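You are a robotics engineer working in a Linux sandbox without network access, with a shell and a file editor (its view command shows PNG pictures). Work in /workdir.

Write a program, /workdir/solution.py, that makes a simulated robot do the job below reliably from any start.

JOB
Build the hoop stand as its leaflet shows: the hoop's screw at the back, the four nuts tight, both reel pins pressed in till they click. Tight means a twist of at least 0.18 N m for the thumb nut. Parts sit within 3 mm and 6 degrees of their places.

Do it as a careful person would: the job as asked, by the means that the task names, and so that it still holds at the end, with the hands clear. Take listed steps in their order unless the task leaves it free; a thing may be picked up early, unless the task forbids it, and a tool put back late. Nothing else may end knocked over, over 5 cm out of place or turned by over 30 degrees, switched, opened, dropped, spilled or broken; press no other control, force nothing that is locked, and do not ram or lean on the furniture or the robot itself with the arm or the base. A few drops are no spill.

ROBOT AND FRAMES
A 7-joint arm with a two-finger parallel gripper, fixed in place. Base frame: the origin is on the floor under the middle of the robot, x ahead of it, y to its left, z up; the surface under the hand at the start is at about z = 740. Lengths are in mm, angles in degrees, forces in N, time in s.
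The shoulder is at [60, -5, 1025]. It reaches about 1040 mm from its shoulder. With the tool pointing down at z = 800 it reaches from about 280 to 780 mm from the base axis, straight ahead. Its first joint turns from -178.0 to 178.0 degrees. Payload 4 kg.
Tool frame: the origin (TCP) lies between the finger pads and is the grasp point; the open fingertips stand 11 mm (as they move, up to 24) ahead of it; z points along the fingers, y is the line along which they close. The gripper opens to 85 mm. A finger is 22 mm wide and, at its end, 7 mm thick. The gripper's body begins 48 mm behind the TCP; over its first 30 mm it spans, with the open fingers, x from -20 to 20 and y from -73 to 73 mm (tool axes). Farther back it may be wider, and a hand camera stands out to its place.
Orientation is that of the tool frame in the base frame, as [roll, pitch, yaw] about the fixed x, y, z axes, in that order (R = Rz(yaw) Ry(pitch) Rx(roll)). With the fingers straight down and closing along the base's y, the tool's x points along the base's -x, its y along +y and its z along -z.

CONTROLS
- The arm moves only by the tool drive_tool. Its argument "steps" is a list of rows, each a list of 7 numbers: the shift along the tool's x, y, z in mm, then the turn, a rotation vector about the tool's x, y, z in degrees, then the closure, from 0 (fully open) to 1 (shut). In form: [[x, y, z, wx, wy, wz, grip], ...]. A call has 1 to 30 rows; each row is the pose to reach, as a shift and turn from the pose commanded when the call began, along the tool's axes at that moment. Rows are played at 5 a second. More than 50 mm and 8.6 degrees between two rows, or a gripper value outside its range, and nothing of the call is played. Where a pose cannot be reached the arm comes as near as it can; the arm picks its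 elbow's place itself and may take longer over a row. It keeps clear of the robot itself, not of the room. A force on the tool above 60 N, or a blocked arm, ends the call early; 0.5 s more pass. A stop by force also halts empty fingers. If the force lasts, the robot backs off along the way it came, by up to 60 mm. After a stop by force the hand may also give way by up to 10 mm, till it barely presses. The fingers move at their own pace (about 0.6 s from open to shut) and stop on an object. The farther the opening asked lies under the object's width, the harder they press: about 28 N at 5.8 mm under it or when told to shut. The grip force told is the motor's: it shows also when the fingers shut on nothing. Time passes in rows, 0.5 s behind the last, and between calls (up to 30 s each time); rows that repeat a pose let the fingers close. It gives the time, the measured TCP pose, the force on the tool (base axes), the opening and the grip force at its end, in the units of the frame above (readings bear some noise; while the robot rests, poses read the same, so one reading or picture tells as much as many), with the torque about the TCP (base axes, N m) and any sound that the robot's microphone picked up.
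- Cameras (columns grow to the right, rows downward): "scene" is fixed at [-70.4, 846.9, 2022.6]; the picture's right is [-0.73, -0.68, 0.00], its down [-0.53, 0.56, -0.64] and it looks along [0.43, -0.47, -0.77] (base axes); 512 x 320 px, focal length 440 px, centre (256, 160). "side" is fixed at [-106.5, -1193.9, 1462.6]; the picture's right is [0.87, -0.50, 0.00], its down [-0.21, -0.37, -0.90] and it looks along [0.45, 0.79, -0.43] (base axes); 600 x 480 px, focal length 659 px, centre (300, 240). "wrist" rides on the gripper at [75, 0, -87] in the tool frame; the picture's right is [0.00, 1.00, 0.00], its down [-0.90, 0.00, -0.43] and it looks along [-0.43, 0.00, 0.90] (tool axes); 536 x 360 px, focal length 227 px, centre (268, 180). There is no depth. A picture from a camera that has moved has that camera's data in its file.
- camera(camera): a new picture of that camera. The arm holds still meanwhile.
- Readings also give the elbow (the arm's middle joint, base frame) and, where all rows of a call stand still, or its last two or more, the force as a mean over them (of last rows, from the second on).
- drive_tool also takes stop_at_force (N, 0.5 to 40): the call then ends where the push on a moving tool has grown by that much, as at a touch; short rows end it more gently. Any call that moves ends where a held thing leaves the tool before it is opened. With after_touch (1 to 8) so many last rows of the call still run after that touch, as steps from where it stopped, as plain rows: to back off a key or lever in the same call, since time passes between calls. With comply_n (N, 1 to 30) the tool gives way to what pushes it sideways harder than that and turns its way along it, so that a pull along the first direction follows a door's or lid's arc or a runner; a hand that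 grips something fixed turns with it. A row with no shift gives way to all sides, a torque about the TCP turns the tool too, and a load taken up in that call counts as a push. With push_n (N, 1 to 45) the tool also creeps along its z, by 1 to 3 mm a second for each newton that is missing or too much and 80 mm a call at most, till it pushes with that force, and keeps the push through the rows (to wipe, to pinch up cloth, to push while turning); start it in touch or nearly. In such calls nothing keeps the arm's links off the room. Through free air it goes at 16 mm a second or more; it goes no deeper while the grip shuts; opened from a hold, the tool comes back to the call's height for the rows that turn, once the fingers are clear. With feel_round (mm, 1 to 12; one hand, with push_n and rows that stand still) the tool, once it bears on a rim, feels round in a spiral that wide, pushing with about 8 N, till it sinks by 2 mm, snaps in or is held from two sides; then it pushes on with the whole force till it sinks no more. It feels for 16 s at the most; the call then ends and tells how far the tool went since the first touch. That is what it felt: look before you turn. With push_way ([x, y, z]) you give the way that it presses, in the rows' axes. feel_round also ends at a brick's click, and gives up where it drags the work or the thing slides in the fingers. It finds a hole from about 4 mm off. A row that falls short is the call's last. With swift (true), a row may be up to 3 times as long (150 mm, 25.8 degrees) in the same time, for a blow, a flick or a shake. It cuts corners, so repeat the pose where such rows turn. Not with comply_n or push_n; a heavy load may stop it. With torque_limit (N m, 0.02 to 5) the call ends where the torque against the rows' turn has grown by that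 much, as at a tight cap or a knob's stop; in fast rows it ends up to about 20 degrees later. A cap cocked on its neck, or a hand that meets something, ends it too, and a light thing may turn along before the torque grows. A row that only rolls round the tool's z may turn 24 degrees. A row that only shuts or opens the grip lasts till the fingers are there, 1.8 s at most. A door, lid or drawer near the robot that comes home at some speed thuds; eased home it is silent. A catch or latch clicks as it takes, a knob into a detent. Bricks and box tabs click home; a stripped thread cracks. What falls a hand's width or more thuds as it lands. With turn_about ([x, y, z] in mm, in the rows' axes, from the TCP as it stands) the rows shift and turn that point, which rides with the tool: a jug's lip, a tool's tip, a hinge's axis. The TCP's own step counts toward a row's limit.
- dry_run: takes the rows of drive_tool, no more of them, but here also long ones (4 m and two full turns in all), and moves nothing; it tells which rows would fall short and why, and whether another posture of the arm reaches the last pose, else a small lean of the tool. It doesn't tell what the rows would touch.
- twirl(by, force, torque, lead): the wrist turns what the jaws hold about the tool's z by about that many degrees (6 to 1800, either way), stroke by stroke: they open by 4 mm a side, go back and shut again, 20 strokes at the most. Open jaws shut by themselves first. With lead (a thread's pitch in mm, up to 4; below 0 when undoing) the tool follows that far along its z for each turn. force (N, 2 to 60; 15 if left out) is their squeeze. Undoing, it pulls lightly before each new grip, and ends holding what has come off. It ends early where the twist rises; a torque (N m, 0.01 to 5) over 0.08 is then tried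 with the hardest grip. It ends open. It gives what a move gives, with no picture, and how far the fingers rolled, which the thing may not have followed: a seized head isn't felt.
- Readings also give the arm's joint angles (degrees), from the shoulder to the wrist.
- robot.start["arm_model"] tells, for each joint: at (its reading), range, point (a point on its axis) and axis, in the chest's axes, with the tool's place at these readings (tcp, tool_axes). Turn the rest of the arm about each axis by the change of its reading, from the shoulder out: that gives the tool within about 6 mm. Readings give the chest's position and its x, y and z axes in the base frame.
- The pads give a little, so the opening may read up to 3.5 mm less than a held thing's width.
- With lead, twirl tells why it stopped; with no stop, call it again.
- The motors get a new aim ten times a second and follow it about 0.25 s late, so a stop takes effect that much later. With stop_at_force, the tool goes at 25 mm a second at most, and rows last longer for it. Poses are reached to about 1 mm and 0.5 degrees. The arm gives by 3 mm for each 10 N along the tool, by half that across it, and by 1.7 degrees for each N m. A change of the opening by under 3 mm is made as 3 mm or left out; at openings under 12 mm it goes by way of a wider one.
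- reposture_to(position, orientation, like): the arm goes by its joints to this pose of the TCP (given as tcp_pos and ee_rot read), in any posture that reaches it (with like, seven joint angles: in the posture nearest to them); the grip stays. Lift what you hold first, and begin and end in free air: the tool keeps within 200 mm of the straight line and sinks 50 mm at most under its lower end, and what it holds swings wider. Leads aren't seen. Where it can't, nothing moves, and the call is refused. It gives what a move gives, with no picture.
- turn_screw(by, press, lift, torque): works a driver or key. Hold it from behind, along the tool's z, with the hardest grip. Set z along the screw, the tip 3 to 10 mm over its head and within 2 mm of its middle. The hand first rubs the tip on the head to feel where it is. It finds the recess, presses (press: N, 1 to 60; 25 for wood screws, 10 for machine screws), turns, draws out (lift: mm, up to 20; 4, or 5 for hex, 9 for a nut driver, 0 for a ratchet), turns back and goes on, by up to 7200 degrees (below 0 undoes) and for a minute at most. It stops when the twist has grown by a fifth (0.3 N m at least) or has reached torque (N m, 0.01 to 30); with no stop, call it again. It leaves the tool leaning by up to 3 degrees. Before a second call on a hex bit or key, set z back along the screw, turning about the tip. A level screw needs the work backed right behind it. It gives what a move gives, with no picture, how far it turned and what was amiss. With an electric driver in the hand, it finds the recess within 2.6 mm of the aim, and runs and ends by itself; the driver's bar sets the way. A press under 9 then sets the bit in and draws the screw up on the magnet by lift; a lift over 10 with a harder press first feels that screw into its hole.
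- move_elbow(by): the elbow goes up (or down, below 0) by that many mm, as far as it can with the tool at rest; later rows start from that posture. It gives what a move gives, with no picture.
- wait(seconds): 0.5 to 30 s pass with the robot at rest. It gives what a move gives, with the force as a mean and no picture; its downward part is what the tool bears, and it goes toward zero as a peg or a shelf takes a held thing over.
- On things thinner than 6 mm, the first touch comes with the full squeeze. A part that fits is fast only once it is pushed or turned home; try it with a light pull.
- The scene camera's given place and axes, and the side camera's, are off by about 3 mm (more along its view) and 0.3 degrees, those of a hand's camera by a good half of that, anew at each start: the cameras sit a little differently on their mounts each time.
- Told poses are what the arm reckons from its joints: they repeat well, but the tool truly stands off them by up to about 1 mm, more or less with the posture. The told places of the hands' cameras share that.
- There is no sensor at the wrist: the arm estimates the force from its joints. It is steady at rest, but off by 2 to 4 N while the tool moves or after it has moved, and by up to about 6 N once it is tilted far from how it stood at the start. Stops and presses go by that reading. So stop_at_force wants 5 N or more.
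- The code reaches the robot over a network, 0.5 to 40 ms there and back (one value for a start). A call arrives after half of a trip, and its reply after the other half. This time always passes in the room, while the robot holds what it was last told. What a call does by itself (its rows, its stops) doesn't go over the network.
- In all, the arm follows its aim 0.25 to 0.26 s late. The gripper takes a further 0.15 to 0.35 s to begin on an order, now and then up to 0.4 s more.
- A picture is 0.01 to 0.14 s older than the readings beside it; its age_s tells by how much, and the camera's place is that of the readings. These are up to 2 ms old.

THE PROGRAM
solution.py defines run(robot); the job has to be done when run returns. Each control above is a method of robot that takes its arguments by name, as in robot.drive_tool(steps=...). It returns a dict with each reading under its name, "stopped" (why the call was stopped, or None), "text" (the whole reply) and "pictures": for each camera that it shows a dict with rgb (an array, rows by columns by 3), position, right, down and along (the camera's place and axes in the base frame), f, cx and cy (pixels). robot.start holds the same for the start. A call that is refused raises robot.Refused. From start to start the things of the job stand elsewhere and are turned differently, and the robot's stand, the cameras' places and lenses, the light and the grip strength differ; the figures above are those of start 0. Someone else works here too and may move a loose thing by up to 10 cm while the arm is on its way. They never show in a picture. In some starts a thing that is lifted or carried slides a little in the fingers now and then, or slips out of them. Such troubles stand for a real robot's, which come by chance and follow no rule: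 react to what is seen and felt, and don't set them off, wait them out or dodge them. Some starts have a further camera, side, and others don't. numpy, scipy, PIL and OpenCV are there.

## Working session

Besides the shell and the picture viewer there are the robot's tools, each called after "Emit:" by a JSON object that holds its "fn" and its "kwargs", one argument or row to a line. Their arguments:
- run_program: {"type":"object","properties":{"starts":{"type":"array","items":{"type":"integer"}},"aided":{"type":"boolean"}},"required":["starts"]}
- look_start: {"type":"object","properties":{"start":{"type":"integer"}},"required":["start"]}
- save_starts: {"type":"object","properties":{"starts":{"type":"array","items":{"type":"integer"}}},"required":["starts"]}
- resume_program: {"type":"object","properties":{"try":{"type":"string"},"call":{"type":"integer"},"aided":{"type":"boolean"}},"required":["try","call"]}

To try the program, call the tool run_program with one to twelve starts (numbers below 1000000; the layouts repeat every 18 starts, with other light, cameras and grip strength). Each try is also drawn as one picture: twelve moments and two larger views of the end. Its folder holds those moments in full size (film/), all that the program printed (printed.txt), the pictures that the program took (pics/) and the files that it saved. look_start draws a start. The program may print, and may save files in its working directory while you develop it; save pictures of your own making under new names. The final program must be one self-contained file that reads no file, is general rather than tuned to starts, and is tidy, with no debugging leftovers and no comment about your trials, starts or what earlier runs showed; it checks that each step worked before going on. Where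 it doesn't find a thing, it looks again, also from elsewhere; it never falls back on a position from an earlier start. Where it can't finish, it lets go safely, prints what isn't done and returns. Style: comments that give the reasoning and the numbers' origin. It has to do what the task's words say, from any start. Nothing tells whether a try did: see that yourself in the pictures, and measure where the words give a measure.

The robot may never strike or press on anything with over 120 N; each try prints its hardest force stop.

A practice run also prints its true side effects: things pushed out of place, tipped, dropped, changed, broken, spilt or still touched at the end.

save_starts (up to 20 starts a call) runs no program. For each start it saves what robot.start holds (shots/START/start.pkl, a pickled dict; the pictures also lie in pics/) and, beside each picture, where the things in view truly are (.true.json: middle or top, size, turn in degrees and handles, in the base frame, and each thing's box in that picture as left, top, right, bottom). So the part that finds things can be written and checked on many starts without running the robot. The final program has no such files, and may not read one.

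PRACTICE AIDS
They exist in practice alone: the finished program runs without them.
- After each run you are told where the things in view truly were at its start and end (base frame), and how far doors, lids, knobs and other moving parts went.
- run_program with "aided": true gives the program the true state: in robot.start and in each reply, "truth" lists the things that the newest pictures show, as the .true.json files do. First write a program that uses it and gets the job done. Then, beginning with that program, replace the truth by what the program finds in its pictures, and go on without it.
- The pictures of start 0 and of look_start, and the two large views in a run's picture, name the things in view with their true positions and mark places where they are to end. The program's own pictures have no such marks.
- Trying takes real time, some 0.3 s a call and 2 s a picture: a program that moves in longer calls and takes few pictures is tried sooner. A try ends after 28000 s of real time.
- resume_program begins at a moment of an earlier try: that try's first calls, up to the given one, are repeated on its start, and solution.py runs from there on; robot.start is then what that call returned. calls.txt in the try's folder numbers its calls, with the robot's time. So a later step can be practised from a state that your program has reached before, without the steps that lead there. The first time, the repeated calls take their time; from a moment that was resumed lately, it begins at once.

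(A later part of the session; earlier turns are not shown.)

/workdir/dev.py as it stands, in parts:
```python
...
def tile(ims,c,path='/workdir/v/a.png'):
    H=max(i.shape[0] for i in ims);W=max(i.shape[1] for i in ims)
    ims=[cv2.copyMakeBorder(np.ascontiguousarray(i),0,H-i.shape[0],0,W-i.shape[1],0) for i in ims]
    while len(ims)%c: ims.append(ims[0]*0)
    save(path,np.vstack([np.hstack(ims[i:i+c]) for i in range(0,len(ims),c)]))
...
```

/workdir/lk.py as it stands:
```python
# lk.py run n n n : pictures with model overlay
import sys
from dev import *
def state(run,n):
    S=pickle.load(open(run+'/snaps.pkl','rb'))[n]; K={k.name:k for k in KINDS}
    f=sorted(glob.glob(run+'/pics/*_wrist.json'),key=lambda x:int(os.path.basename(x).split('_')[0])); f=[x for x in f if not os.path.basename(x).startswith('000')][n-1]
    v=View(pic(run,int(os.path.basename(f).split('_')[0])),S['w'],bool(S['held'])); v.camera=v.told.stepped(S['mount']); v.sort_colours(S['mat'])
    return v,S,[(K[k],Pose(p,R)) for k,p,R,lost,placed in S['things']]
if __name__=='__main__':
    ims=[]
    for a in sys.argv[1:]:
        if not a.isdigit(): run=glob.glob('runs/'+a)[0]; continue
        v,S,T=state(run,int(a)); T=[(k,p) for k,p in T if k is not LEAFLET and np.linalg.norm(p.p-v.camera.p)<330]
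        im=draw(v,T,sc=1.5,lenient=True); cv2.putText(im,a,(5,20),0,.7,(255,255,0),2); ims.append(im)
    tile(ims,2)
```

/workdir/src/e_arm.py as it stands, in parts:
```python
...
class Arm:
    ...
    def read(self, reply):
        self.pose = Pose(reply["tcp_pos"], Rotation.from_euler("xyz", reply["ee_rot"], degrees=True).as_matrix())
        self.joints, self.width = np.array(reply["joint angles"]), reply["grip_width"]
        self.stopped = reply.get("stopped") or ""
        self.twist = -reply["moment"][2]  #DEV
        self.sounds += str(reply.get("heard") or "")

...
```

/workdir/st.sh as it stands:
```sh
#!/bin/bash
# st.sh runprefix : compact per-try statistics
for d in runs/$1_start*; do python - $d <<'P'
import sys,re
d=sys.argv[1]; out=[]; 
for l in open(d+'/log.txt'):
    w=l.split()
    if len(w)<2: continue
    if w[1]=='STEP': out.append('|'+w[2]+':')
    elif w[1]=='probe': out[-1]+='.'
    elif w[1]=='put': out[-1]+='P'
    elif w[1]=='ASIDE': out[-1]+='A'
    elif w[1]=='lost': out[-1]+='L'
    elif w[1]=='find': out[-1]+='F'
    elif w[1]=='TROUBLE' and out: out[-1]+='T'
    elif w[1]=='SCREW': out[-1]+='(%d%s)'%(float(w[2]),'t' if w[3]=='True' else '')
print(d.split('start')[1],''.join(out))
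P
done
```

Emit:
{"fn": "run_program", "kwargs": {
  "starts": [245,246,247,248,249,250,251,252,253,254,255,256]
}}

```text
start 245: the program ran to its end; ended at 1465 s after 1112 calls; force stops 0; side effects: none; picture: runs/030_start245/film.png
truly, at the start (base frame, mm): hoop stand base middle [435.0, 364.0, 801.0], turned -45.0 degrees; seat ring middle [161.0, 448.0, 746.0], turned 56.0 degrees; embroidery hoop middle [704.0, 250.0, 748.0], turned 36.0 degrees; clamp ring middle [323.0, 774.0, 744.0], turned 137.0 degrees; stand pillar middle [97.0, 604.0, 767.0], turned 153.0 degrees; stand pillar middle [292.0, 563.0, 767.0], turned 29.0 degrees; stand pillar middle [32.0, 582.0, 767.0], turned -111.0 degrees; stand pillar middle [172.0, 613.0, 767.0], turned -97.0 degrees; purple floss reel middle [734.0, 31.0, 761.0], turned -74.0 degrees; green floss reel middle [651.0, 68.0, 761.0], turned 55.0 degrees; pincushion middle [617.0, -14.0, 760.0], turned -56.0 degrees; thumb nut middle [287.0, 307.0, 747.0], turned -63.0 degrees; thumb nut middle [371.0, 219.0, 747.0], turned 152.0 degrees; thumb nut middle [314.0, 254.0, 747.0], turned -58.0 degrees; thumb nut middle [430.0, 127.0, 747.0], turned 12.0 degrees; reel pin middle [492.0, 167.0, 747.0], turned -170.0 degrees
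truly, at the end (base frame, mm): hoop stand base middle [434.0, 367.0, 801.0], turned -45.0 degrees; seat ring middle [405.0, 395.0, 823.0], turned 45.0 degrees; embroidery hoop middle [409.0, 399.0, 834.0], turned -45.0 degrees; clamp ring middle [406.0, 395.0, 846.0], turned 135.0 degrees; stand pillar middle [320.0, 396.0, 789.0], turned 123.0 degrees; stand pillar middle [405.0, 480.0, 789.0], turned 14.0 degrees; stand pillar middle [490.0, 395.0, 789.0], turned -156.0 degrees; stand pillar middle [405.0, 311.0, 789.0], turned -120.0 degrees; purple floss reel middle [548.0, 340.0, 793.0], turned -44.0 degrees; green floss reel middle [509.0, 302.0, 793.0], turned 85.0 degrees; pincushion middle [465.0, 257.0, 771.0], turned -45.0 degrees; thumb nut middle [406.0, 480.0, 858.0], turned -132.0 degrees; thumb nut middle [320.0, 395.0, 858.0], turned -165.0 degrees; thumb nut middle [490.0, 395.0, 858.0], turned -102.0 degrees; thumb nut middle [405.0, 310.0, 858.0], turned -66.0 degrees; reel pin middle [548.0, 339.0, 787.0], turned -30.0 degrees
Trying again: the jaws did not shut on the pincushion.
The hoop stand is built.

start 246: the program ran to its end; ended at 1558 s after 1188 calls; force stops 0; side effects: none; picture: runs/030_start246/film.png
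truly, at the start (base frame, mm): hoop stand base middle [565.0, 150.0, 801.0], turned -90.0 degrees; seat ring middle [445.0, 395.0, 746.0], turned -85.0 degrees; embroidery hoop middle [642.0, -95.0, 748.0], turned 130.0 degrees; clamp ring middle [644.0, 411.0, 744.0], turned -22.0 degrees; stand pillar middle [499.0, 607.0, 767.0], turned 150.0 degrees; stand pillar middle [611.0, 650.0, 767.0], turned -138.0 degrees; stand pillar middle [501.0, 547.0, 767.0], turned 176.0 degrees; stand pillar middle [847.0, 560.0, 767.0], turned 18.0 degrees; purple floss reel middle [610.0, -229.0, 761.0], turned -80.0 degrees; green floss reel middle [684.0, -260.0, 761.0], turned 81.0 degrees; pincushion middle [505.0, -300.0, 760.0], turned -81.0 degrees; thumb nut middle [420.0, 150.0, 747.0], turned -139.0 degrees; thumb nut middle [368.0, 116.0, 747.0], turned -20.0 degrees; thumb nut middle [423.0, 39.0, 747.0], turned -92.0 degrees; thumb nut middle [346.0, -88.0, 747.0], turned -9.0 degrees; reel pin middle [497.0, -53.0, 785.0], turned -91.0 degrees
truly, at the end (base frame, mm): hoop stand base middle [562.0, 152.0, 801.0], turned -90.0 degrees; seat ring middle [562.0, 191.0, 823.0], turned -90.0 degrees; embroidery hoop middle [568.0, 192.0, 834.0], turned -90.0 degrees; clamp ring middle [562.0, 192.0, 846.0], turned 0.0 degrees; stand pillar middle [502.0, 252.0, 789.0], turned 118.0 degrees; stand pillar middle [622.0, 251.0, 789.0], turned -152.0 degrees; stand pillar middle [622.0, 131.0, 789.0], turned 150.0 degrees; stand pillar middle [502.0, 133.0, 789.0], turned 4.0 degrees; purple floss reel middle [623.0, 51.0, 793.0], turned -49.0 degrees; green floss reel middle [569.0, 53.0, 793.0], turned 110.0 degrees; pincushion middle [506.0, 53.0, 771.0],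 turned -21.0 degrees; thumb nut middle [502.0, 132.0, 858.0], turned 32.0 degrees; thumb nut middle [502.0, 252.0, 858.0], turned -103.0 degrees; thumb nut middle [622.0, 251.0, 858.0], turned -64.0 degrees; thumb nut middle [622.0, 131.0, 858.0], turned -10.0 degrees; reel pin middle [569.0, 52.0, 787.0], turned -92.0 degrees
Trying again: the jaws did not shut on the seat ring.
The hoop stand is built.

start 247: the program ran to its end; ended at 1385 s after 1066 calls; force stops 0; side effects: none; picture: runs/030_start247/film.png
truly, at the start (base frame, mm): hoop stand base middle [582.0, 73.0, 801.0], turned -172.0 degrees; seat ring middle [453.0, 372.0, 746.0], turned -86.0 degrees; embroidery hoop middle [622.0, -167.0, 748.0], turned 6.0 degrees; clamp ring middle [645.0, 365.0, 744.0], turned -70.0 degrees; stand pillar middle [544.0, 498.0, 767.0], turned 61.0 degrees; stand pillar middle [421.0, 240.0, 767.0], turned -176.0 degrees; stand pillar middle [392.0, 507.0, 767.0], turned -88.0 degrees; stand pillar middle [777.0, 415.0, 767.0], turned 115.0 degrees; purple floss reel middle [439.0, -335.0, 761.0], turned -172.0 degrees; green floss reel middle [673.0, -393.0, 761.0], turned -139.0 degrees; pincushion middle [449.0, -218.0, 760.0], turned -93.0 degrees; thumb nut middle [477.0, 223.0, 747.0], turned -170.0 degrees; thumb nut middle [370.0, 154.0, 747.0], turned -90.0 degrees; thumb nut middle [386.0, 62.0, 747.0], turned 148.0 degrees; thumb nut middle [385.0, -19.0, 747.0], turned -84.0 degrees; reel pin middle [494.0, -71.0, 747.0], turned -121.0 degrees
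truly, at the end (base frame, mm): hoop stand base middle [582.0, 75.0, 801.0], turned -172.0 degrees; seat ring middle [622.0, 80.0, 823.0], turned -82.0 degrees; embroidery hoop middle [621.0, 74.0, 834.0], turned -173.0 degrees; clamp ring middle [621.0, 80.0, 846.0], turned -82.0 degrees; stand pillar middle [689.0, 30.0, 789.0], turned 23.0 degrees; stand pillar middle [570.0, 14.0, 789.0], turned 162.0 degrees; stand pillar middle [672.0, 148.0, 789.0], turned -140.0 degrees; stand pillar middle [553.0, 133.0, 789.0], turned 91.0 degrees; purple floss reel middle [492.0, 0.0, 793.0], turned -164.0 degrees; green floss reel middle [485.0, 54.0, 793.0], turned -100.0 degrees; pincushion middle [476.0, 117.0, 771.0], turned -52.0 degrees; thumb nut middle [554.0, 132.0, 858.0], turned 69.0 degrees; thumb nut middle [689.0, 29.0, 858.0], turned -119.0 degrees; thumb nut middle [673.0, 148.0, 858.0], turned 142.0 degrees; thumb nut middle [570.0, 13.0, 858.0], turned -167.0 degrees; reel pin middle [484.0, 54.0, 787.0], turned 83.0 degrees
The hoop stand is built.

start 248: the program ran to its end; ended at 1557 s after 1189 calls; force stops 0; side effects: none; picture: runs/030_start248/film.png
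truly, at the start (base frame, mm): hoop stand base middle [500.0, 315.0, 801.0], turned -39.0 degrees; seat ring middle [268.0, 473.0, 746.0], turned -21.0 degrees; embroidery hoop middle [738.0, 173.0, 748.0], turned 30.0 degrees; clamp ring middle [365.0, 774.0, 744.0], turned 145.0 degrees; stand pillar middle [88.0, 579.0, 767.0], turned 39.0 degrees; stand pillar middle [336.0, 598.0, 767.0], turned 153.0 degrees; stand pillar middle [442.0, 514.0, 767.0], turned 53.0 degrees; stand pillar middle [141.0, 544.0, 767.0], turned 132.0 degrees; purple floss reel middle [741.0, -71.0, 761.0], turned -52.0 degrees; green floss reel middle [844.0, 86.0, 761.0], turned 111.0 degrees; pincushion middle [582.0, -21.0, 760.0], turned 63.0 degrees; thumb nut middle [305.0, 302.0, 747.0], turned -172.0 degrees; thumb nut middle [353.0, 249.0, 747.0], turned 146.0 degrees; thumb nut middle [374.0, 199.0, 747.0], turned -101.0 degrees; thumb nut middle [475.0, 61.0, 747.0], turned 151.0 degrees; reel pin middle [527.0, 84.0, 747.0], turned -170.0 degrees
truly, at the end (base frame, mm): hoop stand base middle [500.0, 314.0, 801.0], turned -39.0 degrees; seat ring middle [469.0, 339.0, 823.0], turned -39.0 degrees; embroidery hoop middle [473.0, 344.0, 834.0], turned -39.0 degrees; clamp ring middle [469.0, 339.0, 846.0], turned 141.0 degrees; stand pillar middle [385.0, 330.0, 789.0], turned 0.0 degrees; stand pillar middle [477.0, 255.0, 789.0], turned 130.0 degrees; stand pillar middle [459.0, 423.0, 789.0], turned 40.0 degrees; stand pillar middle [553.0, 348.0, 789.0], turned 76.0 degrees; purple floss reel middle [617.0, 300.0, 793.0], turned -31.0 degrees; green floss reel middle [582.0, 258.0, 793.0], turned 161.0 degrees; pincushion middle [542.0, 208.0, 771.0], turned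 84.0 degrees; thumb nut middle [460.0, 423.0, 858.0], turned 149.0 degrees; thumb nut middle [384.0, 330.0, 858.0], turned 141.0 degrees; thumb nut middle [553.0, 348.0, 858.0], turned -75.0 degrees; thumb nut middle [477.0, 254.0, 858.0], turned 52.0 degrees; reel pin middle [616.0, 299.0, 787.0], turned -69.0 degrees
Trying again: the jaws did not shut on the hoop.
The hoop stand is built.

start 249: the program ran to its end; ended at 1504 s after 1155 calls; force stops 0; side effects: none; picture: runs/030_start249/film.png
truly, at the start (base frame, mm): hoop stand base middle [604.0, 165.0, 801.0], turned -82.0 degrees; seat ring middle [459.0, 443.0, 746.0], turned -4.0 degrees; embroidery hoop middle [689.0, -121.0, 748.0], turned -5.0 degrees; clamp ring middle [659.0, 420.0, 744.0], turned -93.0 degrees; stand pillar middle [653.0, 622.0, 767.0], turned -7.0 degrees; stand pillar middle [448.0, 568.0, 767.0], turned -98.0 degrees; stand pillar middle [558.0, 602.0, 767.0], turned 159.0 degrees; stand pillar middle [384.0, 567.0, 767.0], turned 68.0 degrees; purple floss reel middle [555.0, -230.0, 761.0], turned 6.0 degrees; green floss reel middle [708.0, -289.0, 761.0], turned -24.0 degrees; pincushion middle [391.0, -74.0, 760.0], turned 6.0 degrees; thumb nut middle [381.0, 297.0, 747.0], turned -18.0 degrees; thumb nut middle [374.0, 167.0, 747.0], turned -34.0 degrees; thumb nut middle [433.0, 182.0, 747.0], turned 29.0 degrees; thumb nut middle [390.0, 7.0, 747.0], turned -86.0 degrees; reel pin middle [492.0, -30.0, 747.0], turned 116.0 degrees
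truly, at the end (base frame, mm): hoop stand base middle [601.0, 165.0, 801.0], turned -83.0 degrees; seat ring middle [596.0, 204.0, 823.0], turned -83.0 degrees; embroidery hoop middle [602.0, 205.0, 834.0], turned -83.0 degrees; clamp ring middle [596.0, 204.0, 846.0], turned -172.0 degrees; stand pillar middle [544.0, 137.0, 789.0], turned -14.0 degrees; stand pillar middle [528.0, 256.0, 789.0], turned -136.0 degrees; stand pillar middle [647.0, 271.0, 789.0], turned 152.0 degrees; stand pillar middle [663.0, 152.0, 789.0], turned 27.0 degrees; purple floss reel middle [676.0, 73.0, 793.0], turned 45.0 degrees; green floss reel middle [622.0, 66.0, 793.0], turned 14.0 degrees; pincushion middle [559.0, 58.0, 771.0], turned -1.0 degrees; thumb nut middle [544.0, 137.0, 858.0], turned -155.0 degrees; thumb nut middle [647.0, 271.0, 858.0], turned -80.0 degrees; thumb nut middle [528.0, 256.0, 858.0], turned 147.0 degrees; thumb nut middle [663.0, 152.0, 858.0], turned -109.0 degrees; reel pin middle [622.0, 66.0, 787.0], turned -52.0 degrees
Trying again: the part slipped out of the fingers.
Trying again: the part slipped out of the fingers.
Trying again: the part slipped out of the fingers.
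The hoop stand is built.

start 250: the program ran to its end; ended at 1369 s after 1085 calls; force stops 0; side effects: none; picture: runs/030_start250/film.png
truly, at the start (base frame, mm): hoop stand base middle [594.0, -35.0, 801.0], turned -89.0 degrees; seat ring middle [465.0, 237.0, 746.0], turned -82.0 degrees; embroidery hoop middle [702.0, -314.0, 748.0], turned -19.0 degrees; clamp ring middle [673.0, 237.0, 744.0], turned 179.0 degrees; stand pillar middle [588.0, 405.0, 767.0], turned 30.0 degrees; stand pillar middle [414.0, 357.0, 767.0], turned -172.0 degrees; stand pillar middle [489.0, 394.0, 767.0], turned 146.0 degrees; stand pillar middle [684.0, 364.0, 767.0], turned 101.0 degrees; purple floss reel middle [560.0, -432.0, 761.0], turned 22.0 degrees; green floss reel middle [661.0, -484.0, 761.0], turned 174.0 degrees; pincushion middle [419.0, -376.0, 760.0], turned -14.0 degrees; thumb nut middle [406.0, 88.0, 747.0], turned -131.0 degrees; thumb nut middle [422.0, -113.0, 747.0], turned -43.0 degrees; thumb nut middle [422.0, -33.0, 747.0], turned 131.0 degrees; thumb nut middle [385.0, -246.0, 747.0], turned 91.0 degrees; reel pin middle [456.0, -209.0, 747.0], turned 132.0 degrees
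truly, at the end (base frame, mm): hoop stand base middle [594.0, -37.0, 801.0], turned -90.0 degrees; seat ring middle [594.0, 3.0, 823.0], turned -89.0 degrees; embroidery hoop middle [600.0, 4.0, 834.0], turned -90.0 degrees; clamp ring middle [594.0, 3.0, 846.0], turned -179.0 degrees; stand pillar middle [653.0, 63.0, 789.0], turned 1.0 degrees; stand pillar middle [654.0, -56.0, 789.0], turned 143.0 degrees; stand pillar middle [533.0, 63.0, 789.0], turned 103.0 degrees; stand pillar middle [534.0, -57.0, 789.0], turned 58.0 degrees; purple floss reel middle [657.0, -135.0, 793.0], turned 53.0 degrees; green floss reel middle [603.0, -136.0, 793.0], turned -140.0 degrees; pincushion middle [539.0, -137.0, 771.0], turned 2.0 degrees; thumb nut middle [654.0, -56.0, 858.0], turned 168.0 degrees; thumb nut middle [653.0, 64.0, 858.0], turned -39.0 degrees; thumb nut middle [533.0, 63.0, 858.0], turned 92.0 degrees; thumb nut middle [534.0, -57.0, 858.0], turned -6.0 degrees; reel pin middle [657.0, -136.0, 787.0], turned -75.0 degrees
The hoop stand is built.

start 251: the program ran to its end; ended at 1990 s after 1562 calls; force stops 0; side effects: none; picture: runs/030_start251/film.png
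truly, at the start (base frame, mm): hoop stand base middle [414.0, 417.0, 801.0], turned -44.0 degrees; seat ring middle [175.0, 582.0, 746.0], turned -46.0 degrees; embroidery hoop middle [684.0, 329.0, 748.0], turned -46.0 degrees; clamp ring middle [352.0, 756.0, 744.0], turned -34.0 degrees; stand pillar middle [187.0, 768.0, 767.0], turned -96.0 degrees; stand pillar middle [2.0, 623.0, 767.0], turned 99.0 degrees; stand pillar middle [19.0, 565.0, 767.0], turned -22.0 degrees; stand pillar middle [519.0, 550.0, 767.0], turned 137.0 degrees; purple floss reel middle [788.0, 242.0, 761.0], turned 170.0 degrees; green floss reel middle [751.0, 192.0, 761.0], turned -23.0 degrees; pincushion middle [629.0, 149.0, 760.0], turned 43.0 degrees; thumb nut middle [225.0, 411.0, 747.0], turned 66.0 degrees; thumb nut middle [328.0, 278.0, 747.0], turned -99.0 degrees; thumb nut middle [377.0, 234.0, 747.0], turned -40.0 degrees; thumb nut middle [418.0, 179.0, 747.0], turned -81.0 degrees; reel pin middle [493.0, 239.0, 747.0], turned 154.0 degrees
truly, at the end (base frame, mm): hoop stand base middle [415.0, 417.0, 801.0], turned -45.0 degrees; seat ring middle [386.0, 445.0, 823.0], turned -44.0 degrees; embroidery hoop middle [391.0, 450.0, 834.0], turned -45.0 degrees; clamp ring middle [387.0, 446.0, 846.0], turned -45.0 degrees; stand pillar middle [387.0, 361.0, 789.0], turned -109.0 degrees; stand pillar middle [301.0, 445.0, 789.0], turned 73.0 degrees; stand pillar middle [471.0, 446.0, 789.0], turned -66.0 degrees; stand pillar middle [386.0, 530.0, 789.0], turned 152.0 degrees; purple floss reel middle [530.0, 392.0, 793.0], turned -160.0 degrees; green floss reel middle [491.0, 353.0, 793.0], turned 39.0 degrees; pincushion middle [447.0, 308.0, 771.0], turned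 -26.0 degrees; thumb nut middle [387.0, 361.0, 858.0], turned -70.0 degrees; thumb nut middle [386.0, 530.0, 858.0], turned -91.0 degrees; thumb nut middle [471.0, 446.0, 858.0], turned -52.0 degrees; thumb nut middle [302.0, 445.0, 858.0], turned -130.0 degrees; reel pin middle [529.0, 391.0, 787.0], turned -62.0 degrees
Trying again: the part slipped out of the fingers.
Trying again: the part slipped out of the fingers.
Trying again: the part slipped out of the fingers.
Trying again: the reel pin gives way in the fingers.
Trying again: the part slipped out of the fingers.
Trying again: the part slipped out of the fingers.
The hoop stand is built.

start 252: the program ran to its end; ended at 1509 s after 1248 calls; force stops 0; side effects: none; picture: runs/030_start252/film.png
truly, at the start (base frame, mm): hoop stand base middle [497.0, 2.0, 801.0], turned -91.0 degrees; seat ring middle [506.0, 240.0, 746.0], turned -82.0 degrees; embroidery hoop middle [553.0, -261.0, 748.0], turned 97.0 degrees; clamp ring middle [711.0, 469.0, 744.0], turned -149.0 degrees; stand pillar middle [350.0, 461.0, 767.0], turned 88.0 degrees; stand pillar middle [451.0, 388.0, 767.0], turned 150.0 degrees; stand pillar middle [404.0, 457.0, 767.0], turned -7.0 degrees; stand pillar middle [639.0, 36.0, 767.0], turned 117.0 degrees; purple floss reel middle [475.0, -471.0, 761.0], turned -172.0 degrees; green floss reel middle [676.0, -393.0, 761.0], turned -113.0 degrees; pincushion middle [357.0, -51.0, 760.0], turned 6.0 degrees; thumb nut middle [327.0, 115.0, 747.0], turned -51.0 degrees; thumb nut middle [352.0, 28.0, 747.0], turned -67.0 degrees; thumb nut middle [299.0, -5.0, 747.0], turned -108.0 degrees; thumb nut middle [355.0, -113.0, 747.0], turned -94.0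 degrees; reel pin middle [393.0, -269.0, 747.0], turned 170.0 degrees
truly, at the end (base frame, mm): hoop stand base middle [497.0, 3.0, 801.0], turned -91.0 degrees; seat ring middle [498.0, 43.0, 823.0], turned -91.0 degrees; embroidery hoop middle [505.0, 43.0, 834.0], turned -91.0 degrees; clamp ring middle [498.0, 43.0, 846.0], turned 179.0 degrees; stand pillar middle [556.0, -19.0, 789.0], turned 42.0 degrees; stand pillar middle [439.0, 104.0, 789.0], turned 119.0 degrees; stand pillar middle [559.0, 102.0, 789.0], turned -53.0 degrees; stand pillar middle [436.0, -15.0, 789.0], turned 115.0 degrees; purple floss reel middle [557.0, -98.0, 793.0], turned -144.0 degrees; green floss reel middle [503.0, -97.0, 793.0], turned -99.0 degrees; pincushion middle [439.0, -95.0, 771.0], turned 79.0 degrees; thumb nut middle [439.0, 104.0, 858.0], turned 170.0 degrees; thumb nut middle [559.0, 101.0, 858.0], turned -144.0 degrees; thumb nut middle [556.0, -19.0, 858.0], turned -81.0 degrees; thumb nut middle [436.0, -16.0, 858.0], turned -177.0 degrees; reel pin middle [556.0, -99.0, 787.0], turned -51.0 degrees
The hoop stand is built.

start 253: the program ran to its end; ended at 1438 s after 1098 calls; force stops 0; side effects: none; picture: runs/030_start253/film.png
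truly, at the start (base frame, mm): hoop stand base middle [580.0, 3.0, 801.0], turned -88.0 degrees; seat ring middle [455.0, 255.0, 746.0], turned -90.0 degrees; embroidery hoop middle [651.0, -261.0, 748.0], turned -9.0 degrees; clamp ring middle [664.0, 421.0, 744.0], turned -21.0 degrees; stand pillar middle [445.0, 467.0, 767.0], turned 108.0 degrees; stand pillar middle [570.0, 211.0, 767.0], turned -128.0 degrees; stand pillar middle [563.0, 274.0, 767.0], turned 109.0 degrees; stand pillar middle [436.0, 381.0, 767.0], turned 60.0 degrees; purple floss reel middle [494.0, -404.0, 761.0], turned -40.0 degrees; green floss reel middle [673.0, -475.0, 761.0], turned -174.0 degrees; pincushion middle [401.0, -402.0, 760.0], turned -142.0 degrees; thumb nut middle [389.0, 105.0, 747.0], turned -52.0 degrees; thumb nut middle [437.0, 50.0, 747.0], turned -57.0 degrees; thumb nut middle [382.0, -66.0, 747.0], turned 157.0 degrees; thumb nut middle [452.0, -217.0, 747.0], turned -179.0 degrees; reel pin middle [452.0, -174.0, 747.0], turned -74.0 degrees
truly, at the end (base frame, mm): hoop stand base middle [582.0, 5.0, 801.0], turned -88.0 degrees; seat ring middle [581.0, 45.0, 823.0], turned -88.0 degrees; embroidery hoop middle [587.0, 46.0, 834.0], turned -88.0 degrees; clamp ring middle [581.0, 45.0, 846.0], turned -88.0 degrees; stand pillar middle [522.0, -17.0, 789.0], turned 65.0 degrees; stand pillar middle [519.0, 103.0, 789.0], turned -142.0 degrees; stand pillar middle [639.0, 107.0, 789.0], turned 96.0 degrees; stand pillar middle [642.0, -13.0, 789.0], turned 18.0 degrees; purple floss reel middle [648.0, -92.0, 793.0], turned -7.0 degrees; green floss reel middle [593.0, -94.0, 793.0], turned -128.0 degrees; pincushion middle [530.0, -96.0, 771.0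], turned -125.0 degrees; thumb nut middle [519.0, 103.0, 858.0], turned -179.0 degrees; thumb nut middle [638.0, 107.0, 858.0], turned -147.0 degrees; thumb nut middle [642.0, -13.0, 858.0], turned 144.0 degrees; thumb nut middle [523.0, -17.0, 858.0], turned 86.0 degrees; reel pin middle [647.0, -93.0, 787.0], turned -74.0 degrees
Trying again: the jaws did not shut on the seat ring.
The hoop stand is built.

start 254: the program ran to its end; ended at 477 s after 324 calls; force stops 0; side effects: none; picture: runs/030_start254/film.png
truly, at the start (base frame, mm): hoop stand base middle [519.0, 374.0, 801.0], turned -48.0 degrees; seat ring middle [243.0, 464.0, 746.0], turned 34.0 degrees; embroidery hoop middle [757.0, 254.0, 748.0], turned 37.0 degrees; clamp ring middle [401.0, 646.0, 744.0], turned 143.0 degrees; stand pillar middle [267.0, 706.0, 767.0], turned 92.0 degrees; stand pillar middle [209.0, 728.0, 767.0], turned -174.0 degrees; stand pillar middle [153.0, 705.0, 767.0], turned -157.0 degrees; stand pillar middle [197.0, 601.0, 767.0], turned -20.0 degrees; purple floss reel middle [696.0, -64.0, 761.0], turned -147.0 degrees; green floss reel middle [734.0, 105.0, 761.0], turned -12.0 degrees; pincushion middle [640.0, 0.0, 760.0], turned -93.0 degrees; thumb nut middle [322.0, 292.0, 747.0], turned -83.0 degrees; thumb nut middle [410.0, 233.0, 747.0], turned 23.0 degrees; thumb nut middle [387.0, 186.0, 747.0], turned -21.0 degrees; thumb nut middle [462.0, 169.0, 747.0], turned 42.0 degrees; reel pin middle [569.0, 185.0, 747.0], turned -155.0 degrees
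truly, at the end (base frame, mm): hoop stand base middle [519.0, 374.0, 801.0], turned -48.0 degrees; seat ring middle [243.0, 464.0, 746.0], turned 34.0 degrees; embroidery hoop middle [757.0, 254.0, 748.0], turned 37.0 degrees; clamp ring middle [401.0, 646.0, 744.0], turned 143.0 degrees; stand pillar middle [576.0, 399.0, 789.0], turned 58.0 degrees; stand pillar middle [496.0, 488.0, 789.0], turned 153.0 degrees; stand pillar middle [539.0, 396.0, 774.0], turned 156.0 degrees; stand pillar middle [406.0, 408.0, 789.0], turned 57.0 degrees; purple floss reel middle [696.0, -64.0, 761.0], turned -147.0 degrees; green floss reel middle [734.0, 105.0, 761.0], turned -12.0 degrees; pincushion middle [640.0, 0.0, 760.0], turned -93.0 degrees; thumb nut middle [322.0, 292.0, 747.0], turned -83.0 degrees; thumb nut middle [410.0, 233.0, 747.0], turned 23.0 degrees; thumb nut middle [387.0, 186.0, 747.0], turned -21.0 degrees; thumb nut middle [462.0, 169.0, 747.0], turned 42.0 degrees; reel pin middle [569.0, 185.0, 747.0], turned -155.0 degrees
Trying again: the part slipped out of the fingers.
Trying again: the part slipped out of the fingers.
Stopped: a pillar is not to be found.
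Not done: pillar, seat ring, hoop, clamp ring, thumb nut, thumb nut, thumb nut, thumb nut, reel pin, reel pin, green reel, purple reel, pincushion.

start 255: the program ran to its end; ended at 1366 s after 1056 calls; force stops 0; side effects: none; picture: runs/030_start255/film.png
truly, at the start (base frame, mm): hoop stand base middle [515.0, -100.0, 801.0], turned -90.0 degrees; seat ring middle [414.0, 144.0, 746.0], turned -168.0 degrees; embroidery hoop middle [580.0, -392.0, 748.0], turned 0.0 degrees; clamp ring middle [606.0, 147.0, 744.0], turned 94.0 degrees; stand pillar middle [769.0, 282.0, 767.0], turned -93.0 degrees; stand pillar middle [461.0, 329.0, 767.0], turned 177.0 degrees; stand pillar middle [598.0, 394.0, 767.0], turned -40.0 degrees; stand pillar middle [680.0, -118.0, 767.0], turned -126.0 degrees; purple floss reel middle [400.0, -502.0, 761.0], turned 1.0 degrees; green floss reel middle [645.0, -527.0, 761.0], turned 177.0 degrees; pincushion middle [578.0, -559.0, 760.0], turned 101.0 degrees; thumb nut middle [324.0, -26.0, 747.0], turned -132.0 degrees; thumb nut middle [377.0, -193.0, 747.0], turned -77.0 degrees; thumb nut middle [301.0, -116.0, 747.0], turned 148.0 degrees; thumb nut middle [338.0, -246.0, 747.0], turned -130.0 degrees; reel pin middle [325.0, -340.0, 747.0], turned 147.0 degrees
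truly, at the end (base frame, mm): hoop stand base middle [515.0, -97.0, 801.0], turned -90.0 degrees; seat ring middle [516.0, -58.0, 823.0], turned -180.0 degrees; embroidery hoop middle [522.0, -57.0, 834.0], turned -90.0 degrees; clamp ring middle [516.0, -57.0, 846.0], turned 90.0 degrees; stand pillar middle [456.0, -117.0, 789.0], turned -107.0 degrees; stand pillar middle [575.0, -117.0, 789.0], turned 118.0 degrees; stand pillar middle [574.0, 3.0, 789.0], turned -72.0 degrees; stand pillar middle [455.0, 3.0, 789.0], turned -111.0 degrees; purple floss reel middle [578.0, -198.0, 793.0], turned 47.0 degrees; green floss reel middle [524.0, -196.0, 793.0], turned -138.0 degrees; pincushion middle [460.0, -197.0, 771.0], turned 177.0 degrees; thumb nut middle [575.0, -117.0, 858.0], turned -177.0 degrees; thumb nut middle [575.0, 3.0, 858.0], turned -120.0 degrees; thumb nut middle [455.0, 3.0, 858.0], turned 119.0 degrees; thumb nut middle [455.0, -117.0, 858.0], turned -137.0 degrees; reel pin middle [578.0, -197.0, 787.0], turned -73.0 degrees
The hoop stand is built.

start 256: the program ran to its end; ended at 1400 s after 1131 calls; force stops 0; side effects: none; picture: runs/030_start256/film.png
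truly, at the start (base frame, mm): hoop stand base middle [508.0, -43.0, 801.0], turned -89.0 degrees; seat ring middle [344.0, 209.0, 746.0], turned -85.0 degrees; embroidery hoop middle [545.0, -304.0, 748.0], turned -15.0 degrees; clamp ring middle [534.0, 190.0, 744.0], turned -88.0 degrees; stand pillar middle [694.0, 318.0, 767.0], turned 48.0 degrees; stand pillar middle [417.0, 438.0, 767.0], turned 111.0 degrees; stand pillar middle [694.0, 378.0, 767.0], turned -83.0 degrees; stand pillar middle [442.0, 344.0, 767.0], turned 13.0 degrees; purple floss reel middle [299.0, -402.0, 761.0], turned -90.0 degrees; green floss reel middle [594.0, -516.0, 761.0], turned -101.0 degrees; pincushion middle [381.0, -413.0, 760.0], turned -141.0 degrees; thumb nut middle [352.0, 85.0, 747.0], turned -97.0 degrees; thumb nut middle [366.0, -37.0, 747.0], turned -13.0 degrees; thumb nut middle [301.0, -99.0, 747.0], turned 154.0 degrees; thumb nut middle [315.0, -173.0, 747.0], turned -26.0 degrees; reel pin middle [401.0, -259.0, 785.0], turned -86.0 degrees
truly, at the end (base frame, mm): hoop stand base middle [508.0, -43.0, 801.0], turned -89.0 degrees; seat ring middle [508.0, -3.0, 823.0], turned -89.0 degrees; embroidery hoop middle [515.0, -4.0, 834.0], turned -90.0 degrees; clamp ring middle [508.0, -3.0, 846.0], turned -89.0 degrees; stand pillar middle [566.0, 58.0, 789.0], turned 15.0 degrees; stand pillar middle [447.0, 57.0, 789.0], turned 69.0 degrees; stand pillar middle [449.0, -63.0, 789.0], turned -124.0 degrees; stand pillar middle [568.0, -62.0, 789.0], turned -46.0 degrees; purple floss reel middle [572.0, -141.0, 793.0], turned -44.0 degrees; green floss reel middle [518.0, -142.0, 793.0], turned -70.0 degrees; pincushion middle [454.0, -143.0, 771.0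], turned -126.0 degrees; thumb nut middle [447.0, 57.0, 858.0], turned 144.0 degrees; thumb nut middle [567.0, 58.0, 858.0], turned 41.0 degrees; thumb nut middle [569.0, -62.0, 858.0], turned 132.0 degrees; thumb nut middle [449.0, -63.0, 858.0], turned -109.0 degrees; reel pin middle [572.0, -142.0, 787.0], turned -69.0 degrees
The hoop stand is built.
```

```bash
cd /workdir && ./st.sh 030 && grep -v '^[0-9]*  *\. ' runs/030_start254/log.txt | awk '/STEP 2/,0' | grep -v 'travel\|refit' | cut -c1-170 | head -50; grep -B7 -A1 'TROUBLE' runs/030_start254/log.txt | cut -c1-170
```

```text
245 |0:.|1:...|2:.|3:....|4:.|5:.|6:P.|7:.|8:.|9:.|10:.(2310t)(2230t)(2220t)(2315t)(2370t)(2285t)(2275t)|11:P.|12:PL.|13:.|14:.|15:TF.
246 |0:..........|1:....|2:P..|3:P...........|4:TF.|5:.|6:.|7:.|8:.|9:.|10:.(2335t)(2230t)(2305t)(2255t)(2390t)(2280t)(2360t)|11:P..|12:.|13:.|14:.|15:.
247 |0:.|1:.|2:.|3:P...|4:.|5:.|6:..|7:.|8:.|9:.|10:.(2325t)(2225t)(2225t)(2310t)(2380t)(2275t)(2270t)|11:.|12:P.|13:.|14:.|15:L.
248 |0:.|1:..|2:....|3:..|4:.|5:TFP.|6:P.|7:.|8:...|9:.|10:.(2330t)(2220t)(2315t)(2250t)(2390t)(2280t)(2360t)|11:P.|12:P.|13:.|14:.|15:.
249 |0:.|1:.|2:P.|3:P.|4:TF..|5:.|6:TF.|7:.|8:T.|9:.|10:.(2320t)(2215t)(2320t)(2245t)(2360t)(2270t)(2370t)|11:P.|12:P...|13:.|14:.|15:.
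250 |0:.|1:..|2:.|3:...|4:..|5:.|6:..|7:.|8:.|9:.|10:.(2320t)(2225t)(2325t)(2240t)(2370t)(2280t)(2380t)|11:P.|12:P.|13:.|14:.|15:.
251 |0:.|1:.|2:..|3:P..|4:TF.|5:.|6:P.|7:T.|8:.|9:PPL.|10:..(2320t)(2215t)(2300t)(2240t)(2370t)(2295t)(2355t)|11:APP...|12:P........TFP.........TP.|13:TFPP.|14:....|15:TFP.
252 |0:..|1:....|2:...|3:..|4:....|5:.|6:P.|7:P.|8:.....|9:.....|10:.....(2345t)(2215t)(2315t)(2250t)(2390t)(2275t)(2360t)|11:P..|12:...|13:.|14:.|15:..
253 |0:.|1:.|2:..|3:..|4:TF.|5:.|6:...|7:.|8:.|9:.|10:.(2325t)(2230t)(2300t)(2235t)(2380t)(2290t)(2355t)|11:P.|12:P.|13:.|14:.|15:.
254 |0:TT.....|1:P.........|2:..|3:FFFFFFFF
255 |0:.|1:.|2:..|3:P.|4:.|5:.|6:.|7:.|8:.|9:.|10:.(2260t)(2265t)(2270t)(2245t)(2310t)(2345t)(2325t)|11:.|12:.|13:.|14:.|15:.
256 |0:..|1:..|2:.|3:.|4:.|5:.|6:..|7:.|8:.....|9:........|10:.(2310t)(2210t)(2305t)(2245t)(2360t)(2285t)(2360t)|11:.|12:P.|13:.|14:.|15:..
279 STEP 2 pillar call 189
286 look 23 [204.10 713.60 862.30]
286 found pillar [] None
286 grip pillar <208.5 727.2 740.0 y0.0 l0.0> [207.86 724.75 798.40] yaw 75.00 tilt 10 w 24 44 slant 10.00
297 look 24 [495.70 489.30 942.00]
297 found pillar [] None
297   gauge pillar firm 0.86 44 [0.01 0.05 0.00 0.43 -0.12 -0.00]
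304   probe 88.88 [0.17 0.35]
314   probe -0.32 [0.57 -0.45]
318 look 25 [494.50 485.50 888.90]
318 found pillar [] None
318 CONFIRM pillar 0.86 77 [0.70 0.32 1.54 0.47 0.03 -0.00]
318 STEP 3 pillar call 216
338 find pillar [569.70 392.10 0.00] 29
338 found pillar [] None
372 find pillar None 37
372 found pillar [] None
394 find pillar [96.91 378.12 0.00] 41
394 found pillar [] None
404 find pillar [125.90 676.72 0.00] 43
404 found pillar [] None
427 find pillar [353.60 241.38 0.00] 47
427 found pillar [] None
437 find pillar [585.24 432.03 0.00] 49
437 found pillar [] None
460 find pillar [438.42 -36.81 0.00] 53
460 found pillar [] None
473 find pillar [737.02 -65.80 0.00] 55
473 found pillar [] None
477 END 324
96 grip pillar <197.2 601.4 740.0 y0.0 l0.0> [197.21 601.44 798.62] yaw 75.00 tilt 0 w 24 44 slant 0.00
97       . 47 drive 1  [197.5, 601.6, 843.7] [-179.7, 0.0, 74.8] F [0.1, 1.3, 0.5] w 43.70 j3,7 -16.30 -10.40   
100       . 48 drive 12 {'stop_at_force': 7} [197.5, 601.8, 798.0] [180.0, 0.1, 75.2] F [1.3, 0.1, 0.5] w 43.70 j3,7 -15.50 -10.90   
102       . 49 drive 1  [197.5, 601.9, 798.4] [180.0, 0.1, 75.2] F [1.3, 0.1, 0.7] w 23.90 j3,7 -15.50 -10.90   
102 travel [577.37 399.53 941.40] top 941.40
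102       . 50 drive 1  [197.3, 601.5, 818.3] [180.0, 0.1, 75.2] F [0.7, 0.4, -1.0] w 23.90 j3,7 -15.80 -10.60   
104       . 51 drive 14  [348.1, 503.1, 871.6] [-179.9, 0.0, 60.9] F [0.4, -0.3, -0.9] w 0.00 j3,7 -13.80 -6.70 stopped in row 7: the held thing left the tool; the comman
104 TROUBLE the part slipped out of the fingers
106       . 52 drive 1  [348.2, 503.3, 871.6] [-179.9, 0.0, 60.9] F [0.3, -0.4, -0.9] w 43.90 j3,7 -13.80 -6.60   
--
109 grip pillar <152.9 705.0 740.0 y0.0 l0.0> [152.90 702.46 798.40] yaw 90.00 tilt 10 w 24 44 slant 10.00
110       . 56 drive 1  [153.0, 702.4, 842.7] [179.9, -10.1, 90.0] F [0.2, -0.1, -1.3] w 43.90 j3,7 -18.60 -0.10   
113       . 57 drive 12 {'stop_at_force': 7} [152.6, 702.7, 799.2] [-180.0, -9.6, 89.9] F [-0.1, 0.5, 0.5] w 43.90 j3,7 -18.00 -0.40   
115       . 58 drive 1  [152.5, 702.7, 799.1] [-180.0, -9.6, 89.9] F [-0.1, 0.4, 0.9] w 23.70 j3,7 -18.00 -0.40   
115 travel [575.28 397.64 942.10] top 942.10
116       . 59 drive 1  [152.9, 703.1, 818.6] [-180.0, -9.5, 89.9] F [0.6, 0.1, -0.8] w 23.70 j3,7 -18.30 -0.10   
120       . 60 drive 18  [569.7, 392.1, 939.3] [-179.5, -9.8, 42.4] F [1.4, -1.5, 1.2] w 0.00 j3,7 -9.60 1.60 stopped in row 18: the held thing left the tool; the command
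120 TROUBLE the part slipped out of the fingers
121       . 61 drive 1  [569.8, 391.9, 939.5] [-179.6, -9.9, 42.4] F [1.6, -1.3, 1.3] w 43.90 j3,7 -9.60 1.50   
```

```bash
cd /workdir && for s in 245 246 248 253; do echo == $s; grep -B12 -A0 'TROUBLE' runs/030_start$s/log.txt | grep -v refit | cut -c1-150 | grep 'grip\|TROUBLE\|look\|drive' | tail -9;  awk '/TROUBLE/{f=1} f' runs/030_start$s/log.txt | grep -m2 'found\|grip ' | cut -c1-150; done
```

```text
== 245
1397       . 1065 drive 10  [628.1, -15.2, 840.8] [-179.9, 9.7, -0.2] F [-0.8, 0.1, 1.6] w 64.00 j3,7 -0.30 1.20   
1398 look 80 [628.10 -15.90 840.90]
1398 grip pincushion <615.5 -14.5 740.0 y0.0 l0.0> [617.71 -14.51 777.03] yaw 0.00 tilt -10 w 44 64 slant 10.00
1400       . 1068 drive 1  [618.0, -14.5, 821.7] [-179.8, 10.3, -0.1] F [1.5, -0.8, 0.6] w 64.00 j3,7 -0.30 1.20   
1404       . 1069 drive 12 {'stop_at_force': 7} [617.3, -14.3, 778.1] [179.7, 10.1, 0.3] F [-1.4, -1.0, 4.2] w 64.00 j3,7 -0.10 1.20   
1405       . 1070 drive 1  [617.4, -14.3, 778.3] [179.7, 10.1, 0.3] F [-1.4, -1.0, 4.1] w 0.00 j3,7 -0.10 1.20   
1407       . 1071 drive 1  [617.4, -14.3, 778.3] [179.7, 10.1, 0.3] F [-1.3, -1.0, 4.1] w 64.00 j3,7 -0.10 1.20   
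1408       . 1072 drive 2  [616.7, -14.7, 852.9] [179.9, 9.9, 0.3] F [2.2, -0.8, 1.3] w 64.00 j3,7 -0.30 1.50   
1408 TROUBLE the jaws did not shut on the pincushion
1428 found pincushion [0.71, 0.53, 0.36, 0.37, 0.37, 0.39] <614.5 60.3 740.0 y0.0 l0.0>
1438 grip pincushion <614.3 59.0 740.0 y0.0 l0.0> [616.46 59.05 777.03] yaw 0.00 tilt -10 w 44 64 slant 10.00
== 246
408       . 255 drive 2  [464.9, 334.0, 832.7] [180.0, 0.1, 19.1] F [0.0, 0.5, -0.4] w 38.30 j3,7 -1.80 -21.40   
409 look 32 [464.50 333.60 832.50]
409 grip seat ring <443.7 395.6 740.0 y5.0 l0.0> [464.82 334.41 766.89] yaw 18.99 tilt 0 w 18.50 38.50 slant 0.00
410       . 258 drive 1  [465.7, 334.5, 811.7] [180.0, 0.1, 19.1] F [0.0, -0.2, 0.8] w 38.30 j3,7 -1.80 -21.50   
413       . 259 drive 12 {'stop_at_force': 7} [465.0, 334.1, 766.5] [180.0, 0.1, 19.1] F [-1.1, 0.4, -1.2] w 38.30 j3,7 -1.60 -21.60   
414       . 260 drive 1  [465.0, 334.1, 766.5] [180.0, 0.1, 18.6] F [-0.8, 0.5, -1.1] w 0.00 j3,7 -1.50 -22.00   
416       . 261 drive 1  [465.0, 334.1, 766.5] [180.0, 0.1, 18.6] F [-0.8, 0.5, -1.1] w 38.90 j3,7 -1.50 -22.00   
416       . 262 drive 2  [464.2, 333.7, 841.8] [180.0, 0.0, 18.6] F [0.0, -0.6, -1.5] w 38.90 j3,7 -1.70 -21.90   
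416 TROUBLE the jaws did not shut on the seat ring
439 found seat ring [0.87] <465.9 484.1 740.0 y3.1 l0.0>
447 grip seat ring <466.1 483.6 740.0 y3.0 l0.0> [485.05 421.72 766.89] yaw 17.03 tilt 0 w 18.50 38.50 slant 0.00
== 248
276       . 166 drive 9  [757.2, 106.9, 835.6] [-180.0, 0.0, 15.2] F [1.1, 2.3, 0.4] w 28.20 j3,7 -3.10 5.80   
277 look 28 [757.00 107.30 836.10]
277 grip hoop <741.5 166.4 740.0 y30.7 l0.0> [758.29 106.68 771.04] yaw 15.70 tilt 0 w 8 28 slant 0.00
278       . 169 drive 1  [758.1, 106.3, 816.3] [180.0, 0.4, 15.7] F [0.9, 0.9, -0.2] w 28.20 j3,7 -3.10 6.40   
281       . 170 drive 12 {'stop_at_force': 7} [758.6, 106.6, 770.8] [179.9, 0.0, 15.7] F [0.9, 1.6, 2.4] w 28.20 j3,7 -3.00 6.20   
282       . 171 drive 1  [758.8, 106.5, 771.1] [-179.6, -0.1, 15.7] F [0.9, 1.5, 2.0] w 0.00 j3,7 -3.30 6.50   
283       . 172 drive 1  [758.8, 106.5, 771.1] [-179.6, -0.1, 15.7] F [0.8, 1.4, 1.8] w 28.20 j3,7 -3.30 6.50   
284       . 173 drive 2  [758.8, 107.4, 846.2] [-179.6, -0.2, 15.7] F [0.8, 1.8, -0.4] w 28.20 j3,7 -3.20 6.60   
284 TROUBLE the jaws did not shut on the hoop
294 found hoop [0.71, 0.09, 0.12] <716.9 212.7 740.0 y30.0 l0.0>
303 grip hoop <717.0 212.7 740.0 y30.5 l0.0> [748.52 159.30 771.04] yaw 30.53 tilt 0 w 8 28 slant 0.00
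== 253
222       . 148 drive 2  [471.4, 193.4, 832.2] [-179.9, -0.2, 14.1] F [1.6, 0.4, 1.0] w 38.80 j3,7 -12.70 -20.40   
223 look 25 [471.60 192.90 832.40]
223 grip seat ring <455.6 255.7 740.0 y0.1 l0.0> [471.32 192.89 766.89] yaw 14.06 tilt 0 w 18.50 38.50 slant 0.00
224       . 151 drive 1  [471.4, 193.1, 811.4] [-179.9, 0.0, 14.1] F [1.3, 1.8, 1.8] w 38.80 j3,7 -12.00 -20.90   
227       . 152 drive 12 {'stop_at_force': 7} [470.9, 193.2, 767.0] [-179.9, 0.0, 14.1] F [1.3, -0.4, -0.2] w 38.80 j3,7 -10.40 -21.90   
228       . 153 drive 1  [470.9, 193.2, 767.0] [-179.9, -0.1, 14.1] F [1.3, -0.4, -0.1] w 0.00 j3,7 -10.40 -21.90   
229       . 154 drive 1  [470.9, 193.2, 767.1] [-179.9, -0.1, 14.1] F [1.3, -0.4, -0.2] w 38.80 j3,7 -10.40 -21.90   
230       . 155 drive 2  [470.9, 192.8, 842.3] [-179.9, -0.2, 14.1] F [0.5, 1.1, -0.3] w 38.80 j3,7 -12.60 -19.90   
230 TROUBLE the jaws did not shut on the seat ring
252 found seat ring [0.82] <401.7 311.1 740.0 y-1.7 l0.0>
260 grip seat ring <401.4 311.2 740.0 y-1.8 l0.0> [415.10 247.89 766.89] yaw 12.22 tilt 0 w 18.50 38.50 slant 0.00
```

```bash
cd /workdir && cat > slips.py <<'E'
import glob,re,pickle,numpy as np
for run in sorted(glob.glob('runs/024_*')+glob.glob('runs/028_*')+glob.glob('runs/029_*')+glob.glob('runs/030_*')):
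    L=open(run+'/log.txt').read().split('\n'); base=None
    for i,l in enumerate(L):
        w=l.split()
        if len(w)<3: continue
        if w[1]=='calibrate': base=np.array([float(x) for x in l[l.index('<')+1:].split()[:2]])
        if w[1]=='grip': g=l; kind=l.split('grip ')[1].split(' <')[0]; p0=np.array([float(x) for x in l[l.index('<')+1:].split()[:2]]); tilt=l.split('tilt ')[1].split()[0]
        if 'slipped out' in l:
            c=[x for x in L[max(i-3,0):i] if ' . ' in x][-1]; p=np.array([float(x) for x in re.findall(r'-?[\d.]+',c[c.index('['):])[:3]]) if '{' not in c else np.array([float(x) for x in re.findall(r'-?[\d.]+',c[c.index('} [')+2:])[:3]])
            f=[x for x in L[i:] if 'found '+kind in x and not x.endswith('None')]
            print(run[-3:],'%-12s'%kind,'tilt',tilt,'carried %3.0f'%np.linalg.norm(p[:2]-p0),'h %3.0f'%(p[2]-740),'to base %3.0f'%np.linalg.norm(p[:2]-base),'->',f[0][f[0].index('<'):] if f else None)
E
python slips.py; OMP_NUM_THREADS=1 python - <<'E'
from lk import *
run='runs/030_start254'; fs=sorted(glob.glob(run+'/pics/*_wrist.png'),key=lambda x:int(os.path.basename(x).split('_')[0]))[1:]
tile([cv2.resize(cv2.imread(fs[n-1])[...,::-1],None,fx=1.5,fy=1.5,interpolation=cv2.INTER_CUBIC) for n in (26,27,28,29)],2)
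E
```

```text
215 reel pin     tilt 0 carried 166 h  87 to base 385 -> <632.1 32.6 751.4 y118.5 l97.0>
218 reel pin     tilt 0 carried  82 h 187 to base 157 -> <621.8 -74.6 751.4 y141.2 l97.0>
222 reel pin     tilt 50 carried  50 h  84 to base 437 -> <357.7 -490.5 751.4 y38.1 l97.0>
223 thumb nut    tilt 0 carried   1 h 148 to base 201 -> <444.4 94.4 740.0 y0.0 l0.0>
229 clamp ring   tilt 0 carried  67 h 165 to base 348 -> <638.0 378.1 740.0 y18.8 l0.0>
234 clamp ring   tilt 20 carried  67 h 127 to base 475 -> <705.6 462.8 740.0 y38.4 l0.0>
234 clamp ring   tilt 20 carried 411 h 159 to base 106 -> <639.9 -34.2 740.0 y34.2 l0.0>
235 green reel   tilt 20 carried 204 h 122 to base 285 -> <682.0 -348.4 740.0 y0.0 l0.0>
237 green reel   tilt 20 carried   4 h 123 to base 443 -> <587.9 -471.2 756.0 y121.3 l90.0>
240 thumb nut    tilt 0 carried   1 h 147 to base 202 -> <403.1 -44.8 752.1 y73.5 l90.0>
241 thumb nut    tilt 0 carried   1 h 159 to base 221 -> <341.8 90.4 740.0 y0.0 l0.0>
249 seat ring    tilt 0 carried  64 h 168 to base 363 -> <427.7 447.5 740.0 y78.9 l0.0>
249 clamp ring   tilt 0 carried  66 h  85 to base 202 -> <658.1 416.1 740.0 y-0.7 l0.0>
249 thumb nut    tilt 0 carried  90 h 159 to base 158 -> <399.4 183.3 740.0 y0.0 l0.0>
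251 seat ring    tilt 0 carried  65 h 149 to base 225 -> <184.9 574.9 740.0 y44.4 l0.0>
251 thumb nut    tilt 0 carried   0 h 168 to base 163 -> <377.0 291.6 740.0 y0.0 l0.0>
251 reel pin     tilt 50 carried 159 h  75 to base 122 -> <585.3 298.9 751.4 y-24.1 l97.0>
251 green reel   tilt 10 carried 257 h 142 to base 149 -> <597.7 451.2 756.0 y89.9 l90.0>
251 pincushion   tilt -10 carried   2 h 117 to base 344 -> <756.7 373.4 762.0 y-23.7 l90.0>
254 pillar       tilt 0 carried 180 h 132 to base 214 -> <366.6 547.2 752.0 y60.5 l90.0>
254 pillar       tilt 10 carried 521 h 199 to base  54 -> <366.6 547.2 752.0 y60.5 l90.0>
```

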